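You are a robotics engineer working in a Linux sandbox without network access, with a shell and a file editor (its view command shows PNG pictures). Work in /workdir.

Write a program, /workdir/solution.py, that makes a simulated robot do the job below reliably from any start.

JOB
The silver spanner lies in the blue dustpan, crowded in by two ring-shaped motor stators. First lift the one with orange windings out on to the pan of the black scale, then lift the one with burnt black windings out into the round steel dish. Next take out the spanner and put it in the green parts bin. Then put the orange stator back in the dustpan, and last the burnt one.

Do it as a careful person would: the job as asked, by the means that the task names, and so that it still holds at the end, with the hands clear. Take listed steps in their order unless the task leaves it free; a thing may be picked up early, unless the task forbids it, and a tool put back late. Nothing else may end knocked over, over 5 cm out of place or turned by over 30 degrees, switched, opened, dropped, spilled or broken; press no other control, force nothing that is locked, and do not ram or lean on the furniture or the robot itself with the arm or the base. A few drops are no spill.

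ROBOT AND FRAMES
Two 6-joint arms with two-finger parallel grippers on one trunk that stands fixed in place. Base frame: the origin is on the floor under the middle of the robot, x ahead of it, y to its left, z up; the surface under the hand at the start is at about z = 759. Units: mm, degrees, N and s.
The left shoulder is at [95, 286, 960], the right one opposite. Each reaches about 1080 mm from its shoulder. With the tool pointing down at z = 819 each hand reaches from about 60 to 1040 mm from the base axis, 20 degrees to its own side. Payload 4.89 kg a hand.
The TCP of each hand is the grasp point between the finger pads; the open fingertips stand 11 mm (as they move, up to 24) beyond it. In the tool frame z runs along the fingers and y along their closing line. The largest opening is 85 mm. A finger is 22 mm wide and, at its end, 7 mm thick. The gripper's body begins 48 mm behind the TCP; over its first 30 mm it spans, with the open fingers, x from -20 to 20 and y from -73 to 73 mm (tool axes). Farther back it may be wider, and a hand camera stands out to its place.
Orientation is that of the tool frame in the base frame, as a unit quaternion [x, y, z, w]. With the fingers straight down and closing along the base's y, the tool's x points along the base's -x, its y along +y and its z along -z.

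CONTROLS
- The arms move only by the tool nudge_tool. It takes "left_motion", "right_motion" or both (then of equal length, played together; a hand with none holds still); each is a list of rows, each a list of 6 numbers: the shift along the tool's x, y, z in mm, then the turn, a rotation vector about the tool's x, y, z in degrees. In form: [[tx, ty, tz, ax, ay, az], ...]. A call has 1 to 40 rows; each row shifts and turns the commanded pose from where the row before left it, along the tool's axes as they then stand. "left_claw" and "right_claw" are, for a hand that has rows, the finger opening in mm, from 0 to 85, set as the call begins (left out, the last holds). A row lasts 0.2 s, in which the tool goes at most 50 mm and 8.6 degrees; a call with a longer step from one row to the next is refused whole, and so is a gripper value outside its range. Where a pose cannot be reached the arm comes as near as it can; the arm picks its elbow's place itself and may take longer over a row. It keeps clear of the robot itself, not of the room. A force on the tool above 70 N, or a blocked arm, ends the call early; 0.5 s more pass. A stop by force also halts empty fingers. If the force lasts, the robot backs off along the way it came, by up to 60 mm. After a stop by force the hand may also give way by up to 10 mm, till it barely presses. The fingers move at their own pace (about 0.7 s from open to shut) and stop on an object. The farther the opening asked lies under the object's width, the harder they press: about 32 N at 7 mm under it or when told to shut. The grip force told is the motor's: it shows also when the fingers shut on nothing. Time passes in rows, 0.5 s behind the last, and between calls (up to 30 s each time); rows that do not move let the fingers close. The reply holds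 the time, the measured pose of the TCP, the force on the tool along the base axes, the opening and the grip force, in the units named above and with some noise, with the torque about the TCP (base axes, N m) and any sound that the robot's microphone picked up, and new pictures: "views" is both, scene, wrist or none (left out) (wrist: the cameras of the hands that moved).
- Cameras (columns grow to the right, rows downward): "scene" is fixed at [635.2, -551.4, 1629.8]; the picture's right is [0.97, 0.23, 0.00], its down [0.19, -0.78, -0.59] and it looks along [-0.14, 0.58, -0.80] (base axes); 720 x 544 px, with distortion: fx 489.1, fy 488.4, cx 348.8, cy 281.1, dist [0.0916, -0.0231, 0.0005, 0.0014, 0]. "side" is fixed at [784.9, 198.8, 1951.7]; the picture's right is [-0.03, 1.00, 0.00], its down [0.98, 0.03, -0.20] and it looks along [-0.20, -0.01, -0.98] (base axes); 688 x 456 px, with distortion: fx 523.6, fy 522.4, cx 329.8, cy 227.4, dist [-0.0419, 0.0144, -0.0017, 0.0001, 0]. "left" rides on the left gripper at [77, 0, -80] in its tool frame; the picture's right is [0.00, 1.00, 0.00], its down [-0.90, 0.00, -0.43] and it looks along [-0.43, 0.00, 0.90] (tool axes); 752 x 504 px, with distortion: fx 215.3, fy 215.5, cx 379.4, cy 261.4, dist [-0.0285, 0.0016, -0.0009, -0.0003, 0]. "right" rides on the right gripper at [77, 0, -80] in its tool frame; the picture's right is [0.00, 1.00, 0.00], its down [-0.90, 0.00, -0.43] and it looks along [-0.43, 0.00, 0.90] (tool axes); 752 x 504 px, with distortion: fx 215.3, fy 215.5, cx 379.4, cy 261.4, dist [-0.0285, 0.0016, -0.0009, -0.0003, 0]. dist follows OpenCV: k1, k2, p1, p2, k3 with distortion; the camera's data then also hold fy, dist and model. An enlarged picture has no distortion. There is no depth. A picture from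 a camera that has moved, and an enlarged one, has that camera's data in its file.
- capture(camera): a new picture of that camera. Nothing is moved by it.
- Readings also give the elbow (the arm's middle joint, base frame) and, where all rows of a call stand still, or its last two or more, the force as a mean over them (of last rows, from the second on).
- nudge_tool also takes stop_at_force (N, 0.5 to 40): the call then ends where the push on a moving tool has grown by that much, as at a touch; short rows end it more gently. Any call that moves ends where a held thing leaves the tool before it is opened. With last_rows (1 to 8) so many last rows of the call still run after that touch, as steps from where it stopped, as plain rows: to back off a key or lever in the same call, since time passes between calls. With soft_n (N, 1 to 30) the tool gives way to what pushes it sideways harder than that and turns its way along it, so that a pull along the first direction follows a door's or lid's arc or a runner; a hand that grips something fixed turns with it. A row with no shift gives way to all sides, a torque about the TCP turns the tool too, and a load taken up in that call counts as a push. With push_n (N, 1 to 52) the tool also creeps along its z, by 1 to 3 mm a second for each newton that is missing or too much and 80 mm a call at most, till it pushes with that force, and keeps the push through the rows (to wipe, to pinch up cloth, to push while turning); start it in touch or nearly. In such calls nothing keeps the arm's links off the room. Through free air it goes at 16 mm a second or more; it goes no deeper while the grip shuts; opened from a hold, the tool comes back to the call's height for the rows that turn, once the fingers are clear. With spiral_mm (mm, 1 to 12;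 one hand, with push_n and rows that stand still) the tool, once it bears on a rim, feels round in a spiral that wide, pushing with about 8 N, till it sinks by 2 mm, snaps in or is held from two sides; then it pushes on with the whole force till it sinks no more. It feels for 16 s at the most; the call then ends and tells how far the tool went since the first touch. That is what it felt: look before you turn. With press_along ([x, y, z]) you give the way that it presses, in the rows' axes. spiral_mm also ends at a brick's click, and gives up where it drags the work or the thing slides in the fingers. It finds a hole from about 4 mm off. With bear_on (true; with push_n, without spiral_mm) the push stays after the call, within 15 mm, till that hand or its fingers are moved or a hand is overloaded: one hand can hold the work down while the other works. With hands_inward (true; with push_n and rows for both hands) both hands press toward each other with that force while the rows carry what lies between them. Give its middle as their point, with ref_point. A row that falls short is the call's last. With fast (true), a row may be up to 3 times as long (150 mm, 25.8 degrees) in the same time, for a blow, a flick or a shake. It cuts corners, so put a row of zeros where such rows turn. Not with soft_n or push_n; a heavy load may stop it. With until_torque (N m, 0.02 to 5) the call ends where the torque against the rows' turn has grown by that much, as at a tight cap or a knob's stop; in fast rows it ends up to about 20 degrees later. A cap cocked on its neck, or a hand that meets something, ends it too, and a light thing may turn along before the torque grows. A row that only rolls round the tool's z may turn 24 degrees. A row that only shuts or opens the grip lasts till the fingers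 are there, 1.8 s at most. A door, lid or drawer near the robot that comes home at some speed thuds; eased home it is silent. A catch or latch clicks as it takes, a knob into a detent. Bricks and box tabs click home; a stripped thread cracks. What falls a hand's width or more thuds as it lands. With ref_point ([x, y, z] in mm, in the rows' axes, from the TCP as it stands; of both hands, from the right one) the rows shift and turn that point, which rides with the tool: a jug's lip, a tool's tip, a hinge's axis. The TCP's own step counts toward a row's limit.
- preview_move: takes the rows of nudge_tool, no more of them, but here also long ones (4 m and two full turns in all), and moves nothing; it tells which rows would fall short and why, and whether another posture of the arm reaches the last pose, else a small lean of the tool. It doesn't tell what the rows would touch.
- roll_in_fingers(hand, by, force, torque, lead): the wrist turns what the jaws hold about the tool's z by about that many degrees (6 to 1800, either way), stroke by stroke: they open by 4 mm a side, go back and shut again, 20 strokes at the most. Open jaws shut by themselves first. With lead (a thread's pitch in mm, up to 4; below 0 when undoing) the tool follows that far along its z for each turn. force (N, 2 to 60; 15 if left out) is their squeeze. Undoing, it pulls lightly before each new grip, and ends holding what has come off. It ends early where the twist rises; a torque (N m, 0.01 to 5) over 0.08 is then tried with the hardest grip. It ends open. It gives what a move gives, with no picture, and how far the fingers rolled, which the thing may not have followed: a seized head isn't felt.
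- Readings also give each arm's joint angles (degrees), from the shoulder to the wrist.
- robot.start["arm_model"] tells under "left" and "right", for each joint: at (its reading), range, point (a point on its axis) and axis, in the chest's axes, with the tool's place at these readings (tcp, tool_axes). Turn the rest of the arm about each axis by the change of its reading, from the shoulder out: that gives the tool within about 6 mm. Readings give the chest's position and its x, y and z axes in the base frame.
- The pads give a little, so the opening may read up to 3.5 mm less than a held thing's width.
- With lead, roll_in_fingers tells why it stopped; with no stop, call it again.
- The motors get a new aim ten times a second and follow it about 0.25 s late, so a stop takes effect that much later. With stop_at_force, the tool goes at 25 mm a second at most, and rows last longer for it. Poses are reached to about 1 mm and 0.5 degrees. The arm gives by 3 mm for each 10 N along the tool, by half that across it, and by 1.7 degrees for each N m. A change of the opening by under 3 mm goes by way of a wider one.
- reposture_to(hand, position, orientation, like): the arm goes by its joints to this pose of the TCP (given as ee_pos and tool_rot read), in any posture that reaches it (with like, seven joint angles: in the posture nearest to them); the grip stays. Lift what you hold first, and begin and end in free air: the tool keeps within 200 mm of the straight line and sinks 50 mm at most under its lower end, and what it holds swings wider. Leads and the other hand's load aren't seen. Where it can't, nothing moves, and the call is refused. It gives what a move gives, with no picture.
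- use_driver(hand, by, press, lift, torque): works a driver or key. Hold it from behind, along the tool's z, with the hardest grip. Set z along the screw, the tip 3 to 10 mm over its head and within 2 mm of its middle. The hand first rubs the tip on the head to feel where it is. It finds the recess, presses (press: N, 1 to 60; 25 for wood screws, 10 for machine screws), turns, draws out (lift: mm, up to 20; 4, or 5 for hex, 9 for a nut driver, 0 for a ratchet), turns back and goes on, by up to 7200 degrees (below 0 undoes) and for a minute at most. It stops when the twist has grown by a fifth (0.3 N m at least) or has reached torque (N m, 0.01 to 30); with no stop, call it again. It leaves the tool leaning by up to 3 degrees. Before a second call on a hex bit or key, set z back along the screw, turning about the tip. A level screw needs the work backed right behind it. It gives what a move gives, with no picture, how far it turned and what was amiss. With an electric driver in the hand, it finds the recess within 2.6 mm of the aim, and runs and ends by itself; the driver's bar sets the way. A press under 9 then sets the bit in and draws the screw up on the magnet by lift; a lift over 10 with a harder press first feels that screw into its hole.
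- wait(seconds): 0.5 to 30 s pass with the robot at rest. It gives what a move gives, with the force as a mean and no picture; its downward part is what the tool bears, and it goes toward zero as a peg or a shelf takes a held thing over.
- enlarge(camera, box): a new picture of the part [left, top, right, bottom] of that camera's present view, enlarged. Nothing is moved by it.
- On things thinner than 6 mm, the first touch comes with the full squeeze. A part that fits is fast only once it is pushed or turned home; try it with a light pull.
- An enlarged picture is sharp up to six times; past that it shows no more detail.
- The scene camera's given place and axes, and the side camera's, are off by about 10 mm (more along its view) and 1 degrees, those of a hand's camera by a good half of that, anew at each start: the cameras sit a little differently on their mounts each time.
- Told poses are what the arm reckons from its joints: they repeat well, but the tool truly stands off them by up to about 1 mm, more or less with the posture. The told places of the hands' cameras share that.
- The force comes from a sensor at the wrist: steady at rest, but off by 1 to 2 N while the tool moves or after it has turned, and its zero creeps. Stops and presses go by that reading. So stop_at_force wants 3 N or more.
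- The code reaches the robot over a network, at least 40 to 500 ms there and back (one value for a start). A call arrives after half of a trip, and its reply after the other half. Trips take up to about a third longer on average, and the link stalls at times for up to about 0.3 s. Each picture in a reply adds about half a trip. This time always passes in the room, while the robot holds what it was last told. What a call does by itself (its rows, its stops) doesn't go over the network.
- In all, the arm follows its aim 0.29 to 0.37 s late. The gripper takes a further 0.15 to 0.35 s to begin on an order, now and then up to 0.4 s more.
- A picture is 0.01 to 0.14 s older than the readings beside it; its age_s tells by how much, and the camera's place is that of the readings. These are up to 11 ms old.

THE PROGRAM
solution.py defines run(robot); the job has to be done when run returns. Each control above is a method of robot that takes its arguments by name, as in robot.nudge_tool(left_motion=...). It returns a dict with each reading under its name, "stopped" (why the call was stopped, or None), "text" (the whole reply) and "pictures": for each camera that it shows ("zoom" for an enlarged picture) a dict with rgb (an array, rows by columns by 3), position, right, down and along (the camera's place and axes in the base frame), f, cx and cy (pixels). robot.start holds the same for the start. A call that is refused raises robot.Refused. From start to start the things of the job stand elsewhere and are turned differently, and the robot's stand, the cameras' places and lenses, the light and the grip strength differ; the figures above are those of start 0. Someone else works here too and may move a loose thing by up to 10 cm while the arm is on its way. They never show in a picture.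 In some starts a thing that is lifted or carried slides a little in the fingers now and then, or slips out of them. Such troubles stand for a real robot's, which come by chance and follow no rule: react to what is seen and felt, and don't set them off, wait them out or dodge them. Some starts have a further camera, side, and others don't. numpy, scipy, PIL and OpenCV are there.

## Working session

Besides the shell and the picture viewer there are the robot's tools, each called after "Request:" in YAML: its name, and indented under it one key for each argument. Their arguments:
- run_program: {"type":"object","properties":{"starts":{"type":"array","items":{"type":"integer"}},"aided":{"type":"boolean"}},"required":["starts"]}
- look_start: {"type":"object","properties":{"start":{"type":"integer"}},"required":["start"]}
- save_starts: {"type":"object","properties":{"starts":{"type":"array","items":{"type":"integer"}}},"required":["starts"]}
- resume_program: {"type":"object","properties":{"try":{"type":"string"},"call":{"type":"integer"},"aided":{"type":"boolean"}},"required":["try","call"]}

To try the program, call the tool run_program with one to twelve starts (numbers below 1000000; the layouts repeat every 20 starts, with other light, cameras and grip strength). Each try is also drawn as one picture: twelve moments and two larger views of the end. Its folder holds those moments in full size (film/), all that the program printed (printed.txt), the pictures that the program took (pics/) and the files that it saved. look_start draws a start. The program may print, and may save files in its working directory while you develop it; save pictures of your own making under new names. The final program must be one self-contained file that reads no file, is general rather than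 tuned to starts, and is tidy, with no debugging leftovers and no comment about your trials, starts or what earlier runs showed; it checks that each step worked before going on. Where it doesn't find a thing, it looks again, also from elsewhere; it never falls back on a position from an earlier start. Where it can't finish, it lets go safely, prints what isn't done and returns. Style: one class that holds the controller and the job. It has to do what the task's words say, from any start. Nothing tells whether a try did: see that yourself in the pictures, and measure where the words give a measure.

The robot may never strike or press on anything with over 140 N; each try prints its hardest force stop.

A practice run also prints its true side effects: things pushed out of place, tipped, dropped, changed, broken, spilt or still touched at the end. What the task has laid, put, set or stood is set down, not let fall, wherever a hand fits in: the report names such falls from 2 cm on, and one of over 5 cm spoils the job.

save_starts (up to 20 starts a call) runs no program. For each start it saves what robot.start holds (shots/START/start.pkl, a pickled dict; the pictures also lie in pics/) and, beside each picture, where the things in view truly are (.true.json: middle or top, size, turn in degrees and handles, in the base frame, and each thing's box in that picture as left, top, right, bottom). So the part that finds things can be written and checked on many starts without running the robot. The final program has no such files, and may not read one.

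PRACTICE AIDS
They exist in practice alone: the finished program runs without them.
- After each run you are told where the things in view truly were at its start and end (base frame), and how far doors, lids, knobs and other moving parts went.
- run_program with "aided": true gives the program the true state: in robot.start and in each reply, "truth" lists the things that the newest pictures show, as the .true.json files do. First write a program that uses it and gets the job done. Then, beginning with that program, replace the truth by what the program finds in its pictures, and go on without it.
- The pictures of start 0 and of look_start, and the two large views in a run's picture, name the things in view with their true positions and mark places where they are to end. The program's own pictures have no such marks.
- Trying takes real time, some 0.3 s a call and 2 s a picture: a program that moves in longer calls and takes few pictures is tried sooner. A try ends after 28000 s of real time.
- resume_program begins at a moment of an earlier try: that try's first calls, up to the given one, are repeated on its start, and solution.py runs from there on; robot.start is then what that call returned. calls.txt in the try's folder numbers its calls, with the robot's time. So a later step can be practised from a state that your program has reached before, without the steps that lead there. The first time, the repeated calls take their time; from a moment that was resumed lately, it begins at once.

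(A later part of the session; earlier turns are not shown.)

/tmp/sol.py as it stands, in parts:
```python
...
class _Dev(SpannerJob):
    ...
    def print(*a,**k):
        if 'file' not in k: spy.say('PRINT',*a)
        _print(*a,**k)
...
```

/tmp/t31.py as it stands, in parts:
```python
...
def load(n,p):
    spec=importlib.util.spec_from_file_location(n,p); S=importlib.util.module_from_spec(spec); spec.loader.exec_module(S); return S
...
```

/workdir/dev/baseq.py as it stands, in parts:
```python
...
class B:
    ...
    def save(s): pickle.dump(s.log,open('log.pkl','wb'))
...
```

Request:
run_program:
  starts: [147,150,151,153,156,158]
  aided: true

```text
start 147: the program ran to its end; ended at 416 s after 196 calls; force stops 0; side effects: dustpan was pushed out of place; picture: runs/015_start147/film.png
truly, at the start (base frame, mm): rewound stator middle [802.0, 104.0, 786.0], turned -90.0 degrees; scrap scale pan top [740.0, -196.0, 777.0], turned -90.0 degrees; burnt stator middle [702.0, 104.0, 786.0], turned -90.0 degrees; dish top [774.0, 420.0, 773.0], turned -177.0 degrees; spanner middle [752.0, 94.0, 768.0], turned -90.0 degrees; box for tested parts middle [721.0, 666.0, 821.0], turned -67.0 degrees; dustpan top [752.0, 104.0, 764.0], turned -90.0 degrees; steel parts dish middle [774.0, 420.0, 780.0], turned -177.0 degrees
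truly, at the end (base frame, mm): rewound stator middle [740.0, -194.0, 800.0], turned -90.0 degrees; scrap scale pan top [740.0, -196.0, 777.0], turned -90.0 degrees; burnt stator middle [774.0, 422.0, 796.0], turned -90.0 degrees; dish top [774.0, 420.0, 773.0], turned -177.0 degrees; spanner middle [720.0, 668.0, 767.0], turned -158.0 degrees; box for tested parts middle [721.0, 666.0, 821.0], turned -67.0 degrees; dustpan top [744.0, 20.0, 765.0], turned -80.0 degrees
truly, parts that move: left front guard clip turns from 0 (shut) to 90 (open) degrees: 90 at the start, 90 to 90 on the way, 90 at the end; scrap scale tare button slides from 0 (shut) to 2 (open) mm: -0 at the start, -0 to -0 on the way, -0 at the end; meter switch turns from 0 (shut) to 90 (open) degrees: 0 at the start, 0 to 0 on the way, 0 at the end
Done: the orange stator to the scale.
Done: the burnt stator to the dish.
The spanner is not in the fingers.
No hand fits round the spanner as it lies and takes it to the bin.
The spanner is not in the fingers.
No hand fits round the spanner as it lies and takes it to the bin.
No hand fits round the spanner as it lies and takes it to the dustpan.
The spanner is not in the fingers.
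Done: the spanner to the bin.

start 150: the program ran to its end; ended at 316 s after 164 calls; force stops 0; side effects: spanner was dropped, not set down; spanner was let fall 15 cm into its place; picture: runs/015_start150/film.png
truly, at the start (base frame, mm): rewound stator middle [752.0, 44.0, 786.0], turned -90.0 degrees; scrap scale pan top [690.0, -256.0, 777.0], turned -90.0 degrees; burnt stator middle [652.0, 44.0, 786.0], turned -90.0 degrees; dish top [702.0, 304.0, 773.0], turned -90.0 degrees; spanner middle [702.0, 34.0, 768.0], turned -90.0 degrees; box for tested parts middle [720.0, 605.0, 821.0], turned 68.0 degrees; dustpan top [702.0, 44.0, 764.0], turned -90.0 degrees; steel parts dish middle [702.0, 304.0, 780.0], turned -90.0 degrees; dustpan middle [702.0, 82.0, 791.0], turned -90.0 degrees; scrap scale middle [672.0, -256.0, 768.0], turned -90.0 degrees; scrap scale tare button middle [586.0, -311.0, 778.0], slid to -0.0 (shut 0.0, open 2.0)
truly, at the end (base frame, mm): rewound stator middle [690.0, -257.0, 800.0], turned -90.0 degrees; scrap scale pan top [690.0, -256.0, 777.0], turned -90.0 degrees; burnt stator middle [703.0, 302.0, 796.0], turned -15.0 degrees; dish top [702.0, 304.0, 773.0], turned -90.0 degrees; spanner middle [633.0, 518.0, 763.0], turned -21.0 degrees; box for tested parts middle [720.0, 605.0, 821.0], turned 68.0 degrees; dustpan top [702.0, 44.0, 764.0], turned -90.0 degrees; scrap scale tare button middle [586.0, -311.0, 778.0], slid to -0.0 (shut 0.0, open 2.0)
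truly, parts that move: scrap scale tare button slides from 0 (shut) to 2 (open) mm: -0 at the start, -0 to -0 on the way, -0 at the end; left front guard clip turns from 0 (shut) to 90 (open) degrees: 90 at the start, 90 to 90 on the way, 90 at the end; meter switch turns from 0 (shut) to 90 (open) degrees: 0 at the start, 0 to 0 on the way, 0 at the end
Done: the orange stator to the scale.
Done: the burnt stator to the dish.
The spanner is not in the fingers.
The spanner is not in the fingers.
No hand fits round the spanner as it lies and takes it to the bin.
No hand fits round the spanner as it lies and takes it to the dustpan.
No hand fits round the spanner as it lies and takes it to the bin.
No hand fits round the spanner as it lies and takes it to the dustpan.
No hand fits round the spanner as it lies and takes it to the bin.
No hand fits round the spanner as it lies and takes it to the dustpan.
Not done: the spanner to the bin.

start 151: the program ran to its end; ended at 398 s after 201 calls; force stops 0; side effects: none; picture: runs/015_start151/film.png
truly, at the start (base frame, mm): rewound stator middle [752.0, -121.0, 786.0], turned -90.0 degrees; scrap scale pan top [690.0, -421.0, 777.0], turned -90.0 degrees; burnt stator middle [652.0, -121.0, 786.0], turned -90.0 degrees; dish top [702.0, 139.0, 773.0], turned -90.0 degrees; spanner middle [702.0, -131.0, 768.0], turned -90.0 degrees; box for tested parts middle [702.0, 458.0, 821.0], turned 169.0 degrees; dustpan top [702.0, -121.0, 764.0], turned -90.0 degrees
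truly, at the end (base frame, mm): rewound stator middle [690.0, -419.0, 800.0], turned -89.0 degrees; scrap scale pan top [690.0, -421.0, 777.0], turned -90.0 degrees; burnt stator middle [712.0, 127.0, 796.0], turned -24.0 degrees; dish top [702.0, 139.0, 773.0], turned -90.0 degrees; spanner middle [705.0, 458.0, 767.0], turned -99.0 degrees; box for tested parts middle [702.0, 458.0, 821.0], turned 169.0 degrees; dustpan top [702.0, -121.0, 764.0], turned -90.0 degrees; scrap scale tare button middle [586.0, -476.0, 778.0], slid to -0.0 (shut 0.0, open 2.0); scrap scale middle [672.0, -421.0, 768.0], turned -90.0 degrees
truly, parts that move: scrap scale tare button slides from 0 (shut) to 2 (open) mm: -0 at the start, -0 to -0 on the way, -0 at the end; meter switch turns from 0 (shut) to 90 (open) degrees: 0 at the start, 0 to 0 on the way, 0 at the end; left front guard clip turns from 0 (shut) to 90 (open) degrees: 90 at the start, 90 to 90 on the way, 90 at the end; press ram slides from 0 (shut) to 44 (open) mm: -0 at the start, -0 to -0 on the way, -0 at the end
Done: the orange stator to the scale.
Done: the burnt stator to the dish.
The spanner is not in the fingers.
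The fingers met something on their way down to the spanner.
The fingers met something on their way down to the spanner.
The spanner is not in the fingers.
The spanner is not in the fingers.
Done: the spanner to the bin.

start 153: the program ran to its end; ended at 364 s after 203 calls; force stops 0; side effects: none; picture: runs/015_start153/film.png
truly, at the start (base frame, mm): rewound stator middle [702.0, 41.0, 786.0], turned -90.0 degrees; scrap scale pan top [640.0, -259.0, 777.0], turned -90.0 degrees; burnt stator middle [602.0, 41.0, 786.0], turned -90.0 degrees; dish top [652.0, 301.0, 773.0], turned -90.0 degrees; spanner middle [652.0, 31.0, 768.0], turned -90.0 degrees; box for tested parts middle [651.0, 625.0, 821.0], turned -70.0 degrees; dustpan top [652.0, 41.0, 764.0], turned -90.0 degrees; steel parts dish middle [652.0, 301.0, 780.0], turned -90.0 degrees
truly, at the end (base frame, mm): rewound stator middle [640.0, -258.0, 800.0], turned -90.0 degrees; scrap scale pan top [640.0, -259.0, 777.0], turned -90.0 degrees; burnt stator middle [652.0, 303.0, 796.0], turned 0.0 degrees; dish top [652.0, 301.0, 773.0], turned -90.0 degrees; spanner middle [654.0, 628.0, 767.0], turned 21.0 degrees; box for tested parts middle [651.0, 625.0, 821.0], turned -70.0 degrees; dustpan top [652.0, 41.0, 764.0], turned -90.0 degrees; scrap scale tare button middle [536.0, -314.0, 778.0], slid to -0.0 (shut 0.0, open 2.0)
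truly, parts that move: scrap scale tare button slides from 0 (shut) to 2 (open) mm: -0 at the start, -0 to -0 on the way, -0 at the end; left front guard clip turns from 0 (shut) to 90 (open) degrees: 90 at the start, 90 to 90 on the way, 90 at the end; meter switch turns from 0 (shut) to 90 (open) degrees: 0 at the start, 0 to 0 on the way, 0 at the end; press ram slides from 0 (shut) to 44 (open) mm: -0 at the start, -0 to -0 on the way, -0 at the end
Done: the orange stator to the scale.
Done: the burnt stator to the dish.
The spanner is not in the fingers.
The spanner is not in the fingers.
The spanner is not in the fingers.
The spanner is not in the fingers.
Done: the spanner to the bin.

start 156: the program ran to its end; ended at 246 s after 134 calls; force stops 0; side effects: spanner was dropped, not set down; spanner was let fall 9 cm into its place; picture: runs/015_start156/film.png
truly, at the start (base frame, mm): rewound stator middle [802.0, 64.0, 786.0], turned -90.0 degrees; scrap scale pan top [740.0, -236.0, 777.0], turned -90.0 degrees; burnt stator middle [702.0, 64.0, 786.0], turned -90.0 degrees; dish top [752.0, 324.0, 773.0], turned -90.0 degrees; spanner middle [752.0, 54.0, 768.0], turned -90.0 degrees; box for tested parts middle [684.0, 555.0, 821.0], turned -152.0 degrees; dustpan top [752.0, 64.0, 764.0], turned -90.0 degrees; scrap scale tare button middle [636.0, -291.0, 778.0], slid to -0.0 (shut 0.0, open 2.0); steel parts dish middle [752.0, 324.0, 780.0], turned -90.0 degrees; scrap scale middle [722.0, -236.0, 768.0], turned -90.0 degrees
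truly, at the end (base frame, mm): rewound stator middle [738.0, -238.0, 800.0], turned -91.0 degrees; scrap scale pan top [740.0, -236.0, 777.0], turned -90.0 degrees; burnt stator middle [752.0, 324.0, 796.0], turned 0.0 degrees; dish top [752.0, 324.0, 773.0], turned -90.0 degrees; spanner middle [669.0, 517.0, 767.0], turned -77.0 degrees; box for tested parts middle [684.0, 555.0, 821.0], turned -152.0 degrees; dustpan top [752.0, 64.0, 764.0], turned -90.0 degrees
truly, parts that move: scrap scale tare button slides from 0 (shut) to 2 (open) mm: -0 at the start, -0 to -0 on the way, -0 at the end; left front guard clip turns from 0 (shut) to 90 (open) degrees: 90 at the start, 90 to 90 on the way, 90 at the end; meter switch turns from 0 (shut) to 90 (open) degrees: 0 at the start, 0 to 0 on the way, 0 at the end; press ram slides from 0 (shut) to 44 (open) mm: -0 at the start, -0 to -0 on the way, -0 at the end
Done: the orange stator to the scale.
Done: the burnt stator to the dish.
The spanner is not in the fingers.
The spanner is not in the fingers.
Done: the spanner to the bin.

start 158: the program ran to its end; ended at 348 s after 152 calls; force stops 0; side effects: spanner was dropped, not set down; spanner was let fall 6 cm into its place; picture: runs/015_start158/film.png
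truly, at the start (base frame, mm): rewound stator middle [802.0, 9.0, 786.0], turned -90.0 degrees; scrap scale pan top [740.0, -291.0, 777.0], turned -90.0 degrees; burnt stator middle [702.0, 9.0, 786.0], turned -90.0 degrees; dish top [764.0, 345.0, 773.0], turned -79.0 degrees; spanner middle [752.0, -1.0, 768.0], turned -90.0 degrees; box for tested parts middle [803.0, 583.0, 821.0], turned 131.0 degrees; dustpan top [752.0, 9.0, 764.0], turned -90.0 degrees; steel parts dish middle [764.0, 345.0, 780.0], turned -79.0 degrees
truly, at the end (base frame, mm): rewound stator middle [740.0, -290.0, 800.0], turned -90.0 degrees; scrap scale pan top [740.0, -291.0, 777.0], turned -90.0 degrees; burnt stator middle [764.0, 345.0, 796.0], turned -90.0 degrees; dish top [764.0, 345.0, 773.0], turned -79.0 degrees; spanner middle [796.0, 437.0, 763.0], turned 174.0 degrees; box for tested parts middle [803.0, 583.0, 821.0], turned 131.0 degrees; dustpan top [752.0, 9.0, 764.0], turned -90.0 degrees; scrap scale tare button middle [636.0, -346.0, 778.0], slid to -0.0 (shut 0.0, open 2.0)
truly, parts that move: scrap scale tare button slides from 0 (shut) to 2 (open) mm: -0 at the start, -0 to -0 on the way, -0 at the end; left front guard clip turns from 0 (shut) to 90 (open) degrees: 90 at the start, 90 to 90 on the way, 90 at the end; meter switch turns from 0 (shut) to 90 (open) degrees: 0 at the start, 0 to 0 on the way, 0 at the end; press ram slides from 0 (shut) to 44 (open) mm: -0 at the start, -0 to -0 on the way, -0 at the end; press lever turns from 0 (shut) to 115 (open) degrees: -0 at the start, -0 to -0 on the way, -0 at the end
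Done: the orange stator to the scale.
Done: the burnt stator to the dish.
The spanner is not in the fingers.
No hand fits round the spanner as it lies and takes it to the bin.
No hand fits round the spanner as it lies and takes it to the dustpan.
No hand fits round the spanner as it lies and takes it to the bin.
No hand fits round the spanner as it lies and takes it to the dustpan.
No hand fits round the spanner as it lies and takes it to the bin.
No hand fits round the spanner as it lies and takes it to the dustpan.
Not done: the spanner to the bin.
```

```bash
cd /workdir && grep -n "INJECT" runs/015_start147/dev.txt | head -1; awk '/INJECT/{f=1} f' runs/015_start147/dev.txt | grep -v "inhand" | grep -vE "find (scale|dish|orange|burnt).* OK" | cut -c1-210 | head -120
```

```text
123:[103  221.1] INJECT drop spanner 19 of 31
[103  221.1] INJECT drop spanner 19 of 31
[104  222.8]  move l 2 {'left_claw': 26} [688.9, 422.8, 915.0] w 26.5 F [-0.9, 0.1, -0.8] 
[105  224.3]  move l 3 {'left_claw': 0} [689.6, 449.1, 936.2] w 0.0 F [-0.6, -0.4, -0.6] 
[105  224.3] PRINT The spanner is not in the fingers.
[106  226.5]  move l 3 {'left_claw': 27.0} [689.3, 450.0, 936.5] w 26.9 F [-0.4, -0.4, -1.1] 
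[107  227.8]  move l 2 {} [689.2, 449.7, 966.8] w 26.9 F [-0.7, 0.3, -1.0] 
[109  232.5]  move l 10 {'left_claw': 85.0} [682.0, 406.9, 949.2] w 85.3 F [-1.2, 0.5, -0.5] 
[112  235.5]  move l 5 {'left_claw': 85.0} [682.2, 496.8, 949.1] w 85.3 F [-1.1, -0.1, -0.7] 
[114  235.5] find dustpan n2  OK q 0.91 rival 0.00 tried 1 err [-0.   0.7  0. ] yaw -0.7 tilt 0 0.0s
[114  235.5] find bin n2  OK q 0.61 rival 0.00 tried 1 err [0.3 5.5 0. ] yaw 0.7 tilt 0 0.0s
[114  235.5] find bin n2  OK q 0.61 rival 0.42 tried 17 err [0.3 5.5 0. ] yaw 0.7 tilt 0 0.9s
[114  235.5] find spanner n2 deep OK q 0.71 rival 0.53 tried 19 err [1.9 2.5 1.3] yaw -0.1 tilt 0 0.8s
[115  243.6]  move l 10 {'left_claw': 85.0} [399.1, 560.8, 1078.0] w 85.3 F [-1.2, 0.1, -0.9] 
[115  243.6] PRINT No hand fits round the spanner as it lies and takes it to the bin.
[116  245.2]  move r 3 {'right_claw': 85.0} [400.4, -560.2, 1079.2] w 85.3 F [0.0, 0.2, 0.0] 
[117  245.2]  preview every row is in reach
[117  245.2] plan spanner dustpan left grasp [47.  0. 20.] 27 facing 109 slope 12 -> seat [753. 127. 787.] facing 89 cost 9.8 0.8s
[118  251.9]  move l 23 {'left_claw': 45.0} [676.6, 469.0, 855.1] w 45.2 F [-0.3, 0.0, 0.0] 
[120  251.9] find spanner n1  OK q 0.78 rival 0.00 tried 5 err [1.3 2.7 1.3] yaw 0.9 tilt 0 0.1s
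[121  254.3]  move l 2 {'left_claw': 27.0} [675.3, 469.5, 839.5] w 26.9 F [-0.2, -0.3, -0.1] 
[122  259.3]  move l 22 {'stop_at_force': 4} [675.8, 469.7, 784.9] w 27.2 F [-0.1, 0.1, 0.8] stopped in row 21 (left hand): the force on the tool changed by as much as 
[123  260.4]  move l 1 {} [675.7, 469.6, 785.7] w 26.9 F [0.0, 0.3, -0.2] 
[124  262.5]  move l 3 {'left_claw': 0.0} [675.8, 469.7, 785.8] w 12.9 F [-0.4, 0.8, -0.3] 
[125  267.1] EVENT moved dustpan_top [752. 104. 764.] -> [744.  20. 765.] -80.0 None
[125  267.1] EVENT moved dustpan [752. 142. 791.] -> [737.  57. 791.] -80.0 0
[125  267.1]  move l 18 {} [685.9, 194.1, 877.1] w 12.9 F [-1.8, 4.6, 2.4] 
[125  267.1] INJECT drop spanner 18 of 24
[126  269.7]  move l 2 {'left_claw': 26} [685.8, 194.1, 877.3] w 25.8 F [-0.8, 0.3, -0.2] 
[127  271.2]  move l 3 {'left_claw': 0} [702.2, 175.7, 875.2] w 0.0 F [0.1, -0.2, -0.8] 
[127  271.2] PRINT The spanner is not in the fingers.
[128  273.5]  move l 3 {'left_claw': 27.0} [702.2, 175.8, 875.4] w 26.9 F [-0.2, 0.1, -0.4] 
[129  275.2]  move l 4 {} [702.0, 176.9, 949.2] w 26.9 F [-0.6, 0.2, -0.8] 
[131  281.3]  move l 17 {'left_claw': 85.0} [692.0, 173.6, 949.3] w 85.3 F [-0.7, 0.3, -0.6] 
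[134  284.5]  move l 5 {'left_claw': 85.0} [691.2, 83.8, 948.6] w 85.3 F [-1.0, 0.4, -0.9] 
[136  284.5] find dustpan n2  MISS q 0.00 rival 0.00 tried 1 err [-0.3 77.1  0. ] yaw -9.5 tilt 0 0.0s
[136  284.5] find dustpan n2  OK q 0.72 rival 0.37 tried 17 err [ 0.5 -0.9  0. ] yaw -0.7 tilt 0 1.2s
[136  284.5] find spanner n2 deep OK q 0.79 rival 0.30 tried 19 err [2.8 2.5 1.3] yaw 0.3 tilt 0 0.8s
[137  289.6]  move l 5 {'left_claw': 85.0} [673.6, 144.0, 948.9] w 85.3 F [-1.2, -0.2, -0.5] 
[140  292.7]  move l 6 {'left_claw': 85.0} [674.3, 233.4, 949.1] w 85.3 F [-1.2, 0.2, -1.1] 
[142  292.7] find dustpan n2  OK q 0.72 rival 0.00 tried 1 err [ 0.7 -1.9  0. ] yaw -0.6 tilt 0 0.1s
[142  292.7] find spanner n2 deep OK q 0.74 rival 0.51 tried 19 err [2.8 2.5 1.3] yaw 0.1 tilt 0 0.8s
[143  298.4]  move l 13 {'left_claw': 85.0} [398.9, 559.4, 1077.7] w 85.3 F [-1.1, 0.0, -0.8] 
[143  298.4] PRINT No hand fits round the spanner as it lies and takes it to the bin.
[144  300.1]  move r 3 {'right_claw': 85.0} [400.5, -560.0, 1079.2] w 85.3 F [0.1, 0.2, -0.1] 
[145  301.8]  move l 3 {'left_claw': 85.0} [399.9, 560.4, 1078.8] w 85.3 F [-1.4, 0.0, -0.7] 
[145  301.8] PRINT No hand fits round the spanner as it lies and takes it to the dustpan.
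[146  308.3]  move r 24 {'right_claw': 0.0} [680.3, 137.7, 827.5] w 0.0 F [0.3, 1.0, 0.2] 
[147  312.2]  move r 14 {'stop_at_force': 4} [679.9, 138.6, 788.5] w 0.0 F [-0.2, 0.0, 0.7] stopped in row 14 (right hand): the force on the tool changed by as much as
[148  315.1] EVENT moved spanner [681. 186. 763.] -> [647. 187. 763.] -93.0 179
[148  315.1]  move r 10 {'stop_at_force': 25} [645.0, 138.8, 788.5] w 0.0 F [1.9, 0.2, 3.7] 
[149  317.5]  move r 7 {} [644.9, 138.9, 947.2] w 0.0 F [0.0, 0.0, -0.9] 
[150  322.8]  move r 21 {'right_claw': 85.0} [401.1, -559.4, 1081.7] w 84.7 F [-0.4, -0.7, 0.0] 
[151  326.3]  move l 13 {'left_claw': 85.0} [674.2, 234.2, 948.4] w 85.3 F [-1.5, 0.8, -0.7] 
[154  329.3]  move l 6 {'left_claw': 85.0} [673.3, 143.0, 950.0] w 85.3 F [-0.8, 0.3, -0.2] 
[156  329.3] find dustpan n2  OK q 0.72 rival 0.00 tried 1 err [ 0.4 -1.4  0. ] yaw -0.7 tilt 0 0.1s
[156  329.3] find spanner n2 deep OK q 0.83 rival 0.17 tried 19 err [2.3 2.9 1.3] yaw 0.7 tilt 0 0.8s
[157  329.3]  preview every row is in reach
[157  329.3] plan spanner bin left grasp [-3. -0. 18.] 27 facing 88 slope 0 -> seat [719. 670. 786.] facing 24 cost 4.6 1.3s
[158  337.4]  move l 18 {'left_claw': 45.0} [649.9, 186.2, 851.8] w 45.2 F [0.1, -0.1, 0.1] 
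[160  337.4] find spanner n1  OK q 0.77 rival 0.00 tried 5 err [0.  2.5 1.3] yaw 0.2 tilt 0 0.1s
[161  339.7]  move l 2 {'left_claw': 27.0} [647.1, 185.4, 837.5] w 27.2 F [-0.4, -0.1, 0.2] 
[162  344.7]  move l 22 {'stop_at_force': 4} [647.5, 185.4, 783.0] w 27.2 F [-0.3, 0.1, 1.2] stopped in row 21 (left hand): the force on the tool changed by as much as 
[163  345.9]  move l 1 {} [647.2, 186.3, 784.1] w 27.2 F [0.0, -0.1, -0.1] 
[164  347.8]  move l 3 {'left_claw': 0.0} [647.2, 186.3, 784.2] w 13.6 F [-0.4, -0.1, -0.1] 
[165  350.6]  move l 9 {} [669.1, 236.1, 874.9] w 13.6 F [-0.5, 0.0, -1.3] 
[165  350.6] INJECT drop spanner 9 of 28
[166  352.4]  move l 2 {'left_claw': 26} [669.1, 235.8, 875.3] w 26.9 F [-0.3, -0.1, -0.2] 
[167  353.9]  move l 3 {'left_claw': 0} [668.7, 262.6, 875.0] w 0.0 F [-0.3, -0.5, -0.5] 
[167  353.9] PRINT The spanner is not in the fingers.
[168  356.1]  move l 3 {'left_claw': 27.0} [668.7, 262.5, 875.0] w 26.9 F [-0.1, -0.5, -0.4] 
[169  357.8]  move l 4 {} [668.4, 263.0, 949.0] w 26.9 F [-0.7, 0.2, -0.7] 
[171  363.3]  move l 14 {'left_claw': 85.0} [659.0, 219.8, 949.5] w 85.3 F [-1.5, 0.3, -1.0] 
[174  366.2]  move l 5 {'left_claw': 85.0} [659.3, 309.8, 948.3] w 85.3 F [-1.6, -0.4, -0.8] 
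[176  366.2] find dustpan n2  OK q 0.72 rival 0.00 tried 1 err [ 0.8 -2.9  0. ] yaw -0.7 tilt 0 0.0s
[176  366.2] find bin n1  OK q 0.60 rival 0.00 tried 1 err [-0.1  5.8  0. ] yaw -1.7 tilt 0 0.0s
[176  366.2] find bin n1  OK q 0.60 rival 0.51 tried 9 err [-0.1  5.8  0. ] yaw -1.7 tilt 0 0.3s
[176  366.2] find spanner n2 deep OK q 0.75 rival 0.48 tried 19 err [2.8 2.6 1.3] yaw 0.8 tilt 0 0.8s
[177  366.2]  preview every row is in reach
[177  366.2] plan spanner bin left grasp [22.  0. 18.] 27 facing 86 slope 0 -> seat [741. 680. 786.] facing 21 cost 4.6 1.4s
[178  375.1]  move l 19 {'left_claw': 45.0} [676.6, 259.4, 852.4] w 45.2 F [-0.1, 0.0, 0.1] 
[180  375.1] find spanner n1  OK q 0.79 rival 0.00 tried 5 err [0.8 2.  1.3] yaw 0.5 tilt 0 0.1s
[181  378.1]  move l 2 {'left_claw': 27.0} [674.6, 259.0, 837.5] w 27.2 F [0.0, -0.5, -0.4] 
[182  383.1]  move l 22 {'stop_at_force': 4} [674.3, 258.5, 783.2] w 27.2 F [0.1, -0.2, 1.2] stopped in row 21 (left hand): the force on the tool changed by as much as 
[183  384.3]  move l 1 {} [674.1, 258.7, 784.1] w 27.2 F [0.0, 0.0, 0.2] 
[184  386.2]  move l 3 {'left_claw': 0.0} [674.1, 258.8, 784.2] w 13.3 F [-0.3, -0.2, 0.0] 
[185  392.5]  move l 26 {} [744.6, 679.7, 936.6] w 13.3 F [-1.1, 0.0, -1.5] 
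[186  392.5] find bin n1  OK q 0.57 rival 0.44 tried 9 err [0.1 2.7 0. ] yaw -0.0 tilt 0 0.3s
[187  395.8]  move l 8 {} [741.3, 677.4, 835.6] w 13.3 F [-0.9, 0.5, -1.1] 
[188  399.6]  move l 17 {'stop_at_force': 4} [741.4, 676.8, 788.5] w 13.3 F [0.1, 0.0, 1.3] stopped in row 15 (left hand): the force on the tool changed by as much as 
[189  401.5]  move l 3 {'left_claw': 27.0} [741.4, 676.8, 788.5] w 27.2 F [0.1, 0.2, 0.3] 
[190  403.8]  move l 7 {} [740.7, 676.5, 948.7] w 27.2 F [-0.3, -0.3, -0.1] 
[191  407.0]  move l 7 {'left_claw': 85.0} [711.9, 713.3, 949.0] w 85.3 F [-0.5, -0.7, -0.2] 
[194  409.9]  move l 5 {'left_claw': 85.0} [710.0, 623.3, 949.2] w 85.3 F [-0.7, 0.7, 0.3] 
[196  409.9] find bin n2  OK q 0.54 rival 0.00 tried 1 err [2.2 2.3 0. ] yaw 0.5 tilt 0 0.0s
[196  409.9] find bin n2  OK q 0.58 rival 0.34 tried 17 err [3.3 2.7 0. ] yaw 0.6 tilt 0 1.0s
[196  409.9] find spanner n2 deep OK q 0.69 rival 0.38 tried 19 err [0.3 2.4 1.2] yaw 0.4 tilt 1 0.9s
[196  409.9] PRINT Done: the spanner to the bin.
[197  415.9]  move l 11 {'left_claw': 85.0} [399.3, 561.0, 1077.6] w 85.3 F [-0.1, 0.0, -0.3] 
```

View /workdir/runs/015_start147/film.png

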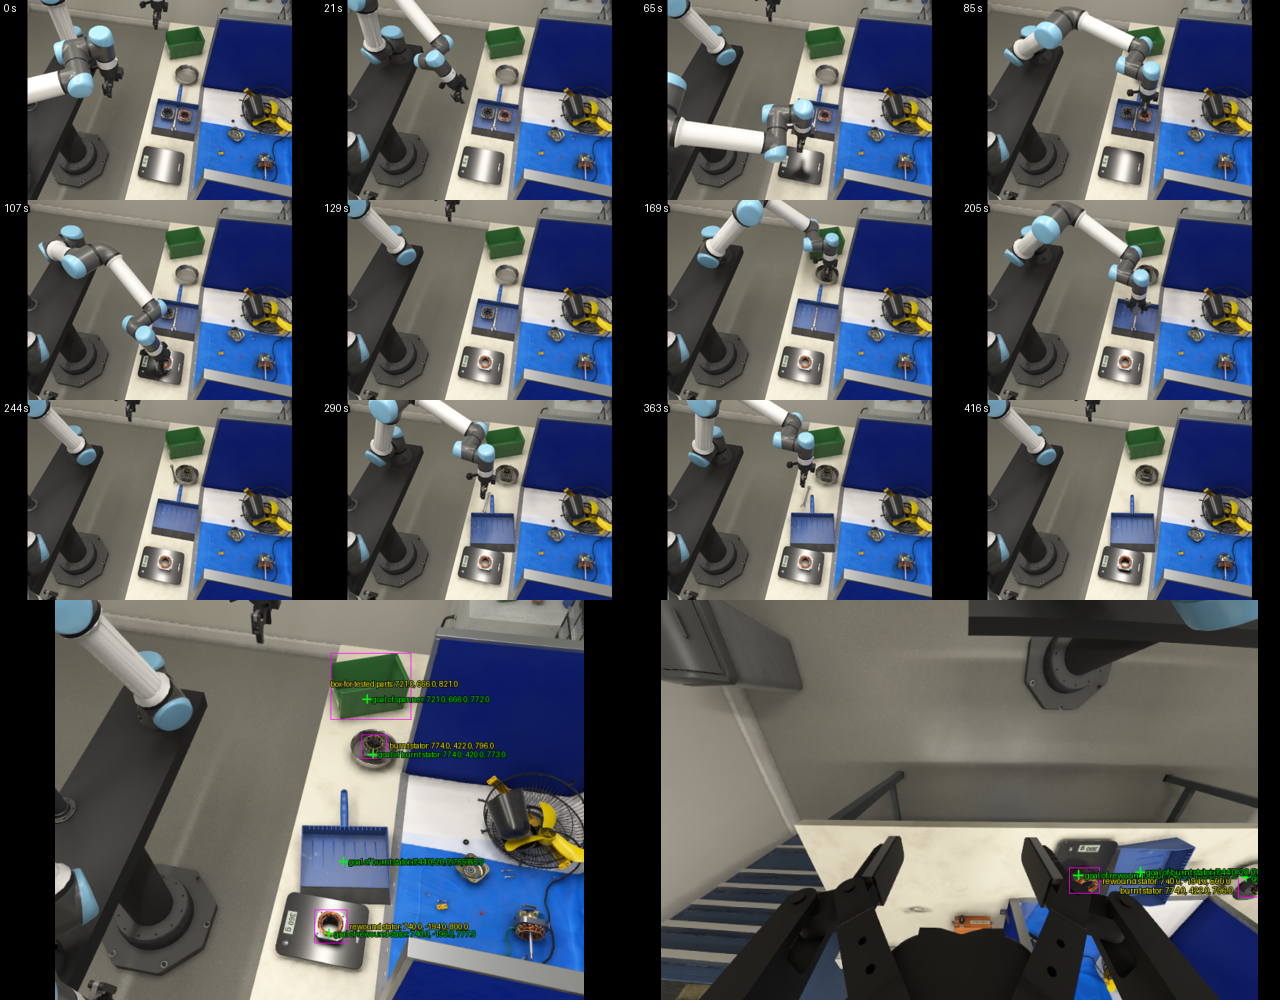

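```bash
cd /workdir && grep -E "^\[12[3-7] " runs/015_start147/dev.txt | cut -c1-200; python - <<'EOF'
import pickle
L=pickle.load(open('runs/015_start147/log.pkl','rb'))
for i in (123,124,125):
    n,k,o=L[i]; print(i,n,[ (t['name'],t.get('centre'),t.get('yaw'),t.get('tilt')) for t in o.get('truth') or [] if t['name'] in('spanner','dustpan')], o['left_moment'])
EOF
echo; grep -h "inhand" runs/015_start1{50,51,53,56,58}/dev.txt | awk '{print $NF}' | sort -n | uniq -c | tr '\n' ' '
for s in 150 158; do echo == $s; awk '/INJECT/{f=1} f' runs/015_start$s/dev.txt | grep -vE "find (scale|dish|orange|burnt|dustpan).* OK" | cut -c1-170 | grep -E "INJECT|plan|EVENT|PRINT|find spanner|stop_at|inhand" | head -50; done
```

```text
[123  260.4]  move l 1 {} [675.7, 469.6, 785.7] w 26.9 F [0.0, 0.3, -0.2] 
[124  262.5]  move l 3 {'left_claw': 0.0} [675.8, 469.7, 785.8] w 12.9 F [-0.4, 0.8, -0.3] 
[125  267.1] EVENT moved dustpan_top [752. 104. 764.] -> [744.  20. 765.] -80.0 None
[125  267.1] EVENT moved dustpan [752. 142. 791.] -> [737.  57. 791.] -80.0 0
[125  267.1]  move l 18 {} [685.9, 194.1, 877.1] w 12.9 F [-1.8, 4.6, 2.4] 
[125  267.1]    inhand [-19.   3.  33.] tilt 136
[125  267.1] INJECT drop spanner 18 of 24
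[126  269.7]  move l 2 {'left_claw': 26} [685.8, 194.1, 877.3] w 25.8 F [-0.8, 0.3, -0.2] 
[126  269.7]    inhand [-58.   4.  83.] tilt 179
[127  271.2]  move l 3 {'left_claw': 0} [702.2, 175.7, 875.2] w 0.0 F [0.1, -0.2, -0.8] 
[127  271.2]    inhand [-74.  21.  77.] tilt 179
[127  271.2] PRINT The spanner is not in the fingers.
123 nudge_tool [('spanner', [691.0, 423.0, 763.0], -71.0, 179), ('dustpan', None, -90.0, None), ('dustpan', [752.0, 142.0, 791.0], -90.0, 0)] [-0.12, -0.08, 0.01]
124 nudge_tool [('spanner', [682.0, 159.0, 820.0], -95.0, 136), ('dustpan', None, -80.0, None), ('dustpan', [737.0, 57.0, 791.0], -80.0, 0)] [0.07, 0.0, -0.09]
125 nudge_tool [('spanner', [681.0, 186.0, 763.0], -94.0, 179), ('dustpan', None, -80.0, None), ('dustpan', [737.0, 57.0, 791.0], -80.0, 0)] [-0.04, -0.13, 0.02]

     18 0      33 1       5 2       1 3       1 7       2 17       3 19       3 20       3 179 == 150
[103  215.2] INJECT drop spanner 14 of 32
[104  217.1]    inhand [ 1.  1. 91.] tilt 1
[105  218.5]    inhand [-24. -11.  90.] tilt 1
[105  218.5] PRINT The spanner is not in the fingers.
[114  230.0] find spanner n2 deep OK q 0.83 rival 0.51 tried 19 err [ 1.7 -0.6  1.3] yaw -0.3 tilt 0 0.8s
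[115  230.0] plan spanner bin left grasp [-3. -0. 18.] 27 facing -68 slope 0 -> seat [723. 604. 786.] facing -22 cost 4.2 1.4s
[118  238.5] find spanner n1  OK q 0.72 rival 0.00 tried 5 err [ 1.8 -0.9  1.3] yaw 0.1 tilt 0 0.1s
[120  246.2]  move l 22 {'stop_at_force': 4} [620.9, 224.2, 782.7] w 27.2 F [0.0, 0.2, 0.9] stopped in row 21 (left hand): the force on the tool changed by as much as 
[123  253.5]    inhand [1. 2. 1.] tilt 1
[123  253.5] INJECT drop spanner 17 of 24
[124  255.0]    inhand [ -1.   1. 153.] tilt 1
[125  256.4]    inhand [  9. -23. 154.] tilt 1
[125  256.4] PRINT The spanner is not in the fingers.
[134  266.2] find spanner n2 deep OK q 0.87 rival 0.56 tried 19 err [ 1.9  0.3 -0.8] yaw -0.0 tilt 1 1.2s
[135  271.2] PRINT No hand fits round the spanner as it lies and takes it to the bin.
[137  274.4] PRINT No hand fits round the spanner as it lies and takes it to the dustpan.
[144  281.3] find spanner n2 deep OK q 0.85 rival 0.55 tried 19 err [ 1.8 -0.  -0.9] yaw -0.1 tilt 1 0.9s
[145  286.2] PRINT No hand fits round the spanner as it lies and takes it to the bin.
[147  289.4] PRINT No hand fits round the spanner as it lies and takes it to the dustpan.
[154  296.6] find spanner n2 deep OK q 0.85 rival 0.54 tried 19 err [ 1.7  0.1 -0.5] yaw -0.0 tilt 1 0.8s
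[155  301.2] PRINT No hand fits round the spanner as it lies and takes it to the bin.
[157  304.4] PRINT No hand fits round the spanner as it lies and takes it to the dustpan.
[164  311.4] find spanner n2 deep OK q 0.86 rival 0.54 tried 19 err [ 2.1  0.1 -0.9] yaw -0.0 tilt 1 0.8s
[165  316.0] PRINT Not done: the spanner to the bin.
== 158
[105  253.1] INJECT drop spanner 26 of 33
[106  255.0]    inhand [-32. -96. 150.] tilt 7
[107  256.7]    inhand [ -4. -98. 152.] tilt 1
[107  256.7] PRINT The spanner is not in the fingers.
[116  269.1] find spanner n2 deep OK q 0.79 rival 0.24 tried 19 err [0.7 2.  1.3] yaw -1.0 tilt 0 0.8s
[122  278.8] find spanner n2 deep OK q 0.79 rival 0.55 tried 19 err [1.2 1.5 1.3] yaw -0.4 tilt 0 0.9s
[123  286.9] PRINT No hand fits round the spanner as it lies and takes it to the bin.
[125  290.6] PRINT No hand fits round the spanner as it lies and takes it to the dustpan.
[132  299.7] find spanner n2 deep OK q 0.79 rival 0.53 tried 19 err [1.3 1.6 1.3] yaw -0.4 tilt 0 0.8s
[133  307.4] PRINT No hand fits round the spanner as it lies and takes it to the bin.
[135  311.0] PRINT No hand fits round the spanner as it lies and takes it to the dustpan.
[142  319.9] find spanner n2 deep OK q 0.79 rival 0.55 tried 19 err [1.3 1.4 1.3] yaw -0.4 tilt 0 0.9s
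[143  327.9] PRINT No hand fits round the spanner as it lies and takes it to the bin.
[145  331.7] PRINT No hand fits round the spanner as it lies and takes it to the dustpan.
[152  340.5] find spanner n2 deep OK q 0.78 rival 0.54 tried 19 err [1.3 1.4 1.3] yaw -0.5 tilt 0 1.0s
[153  348.2] PRINT Not done: the spanner to the bin.
```

```bash
cd /workdir && python - <<'EOF'
from PIL import Image
a=Image.open('runs/015_start150/film.png').crop((0,600,640,1000)); b=Image.open('runs/015_start158/film.png').crop((0,600,640,1000))
c=Image.new('RGB',(1280,400)); c.paste(a,(0,0)); c.paste(b,(640,0)); c.save('view/ends_150_158.png')
EOF
```

```text
(no output)
```

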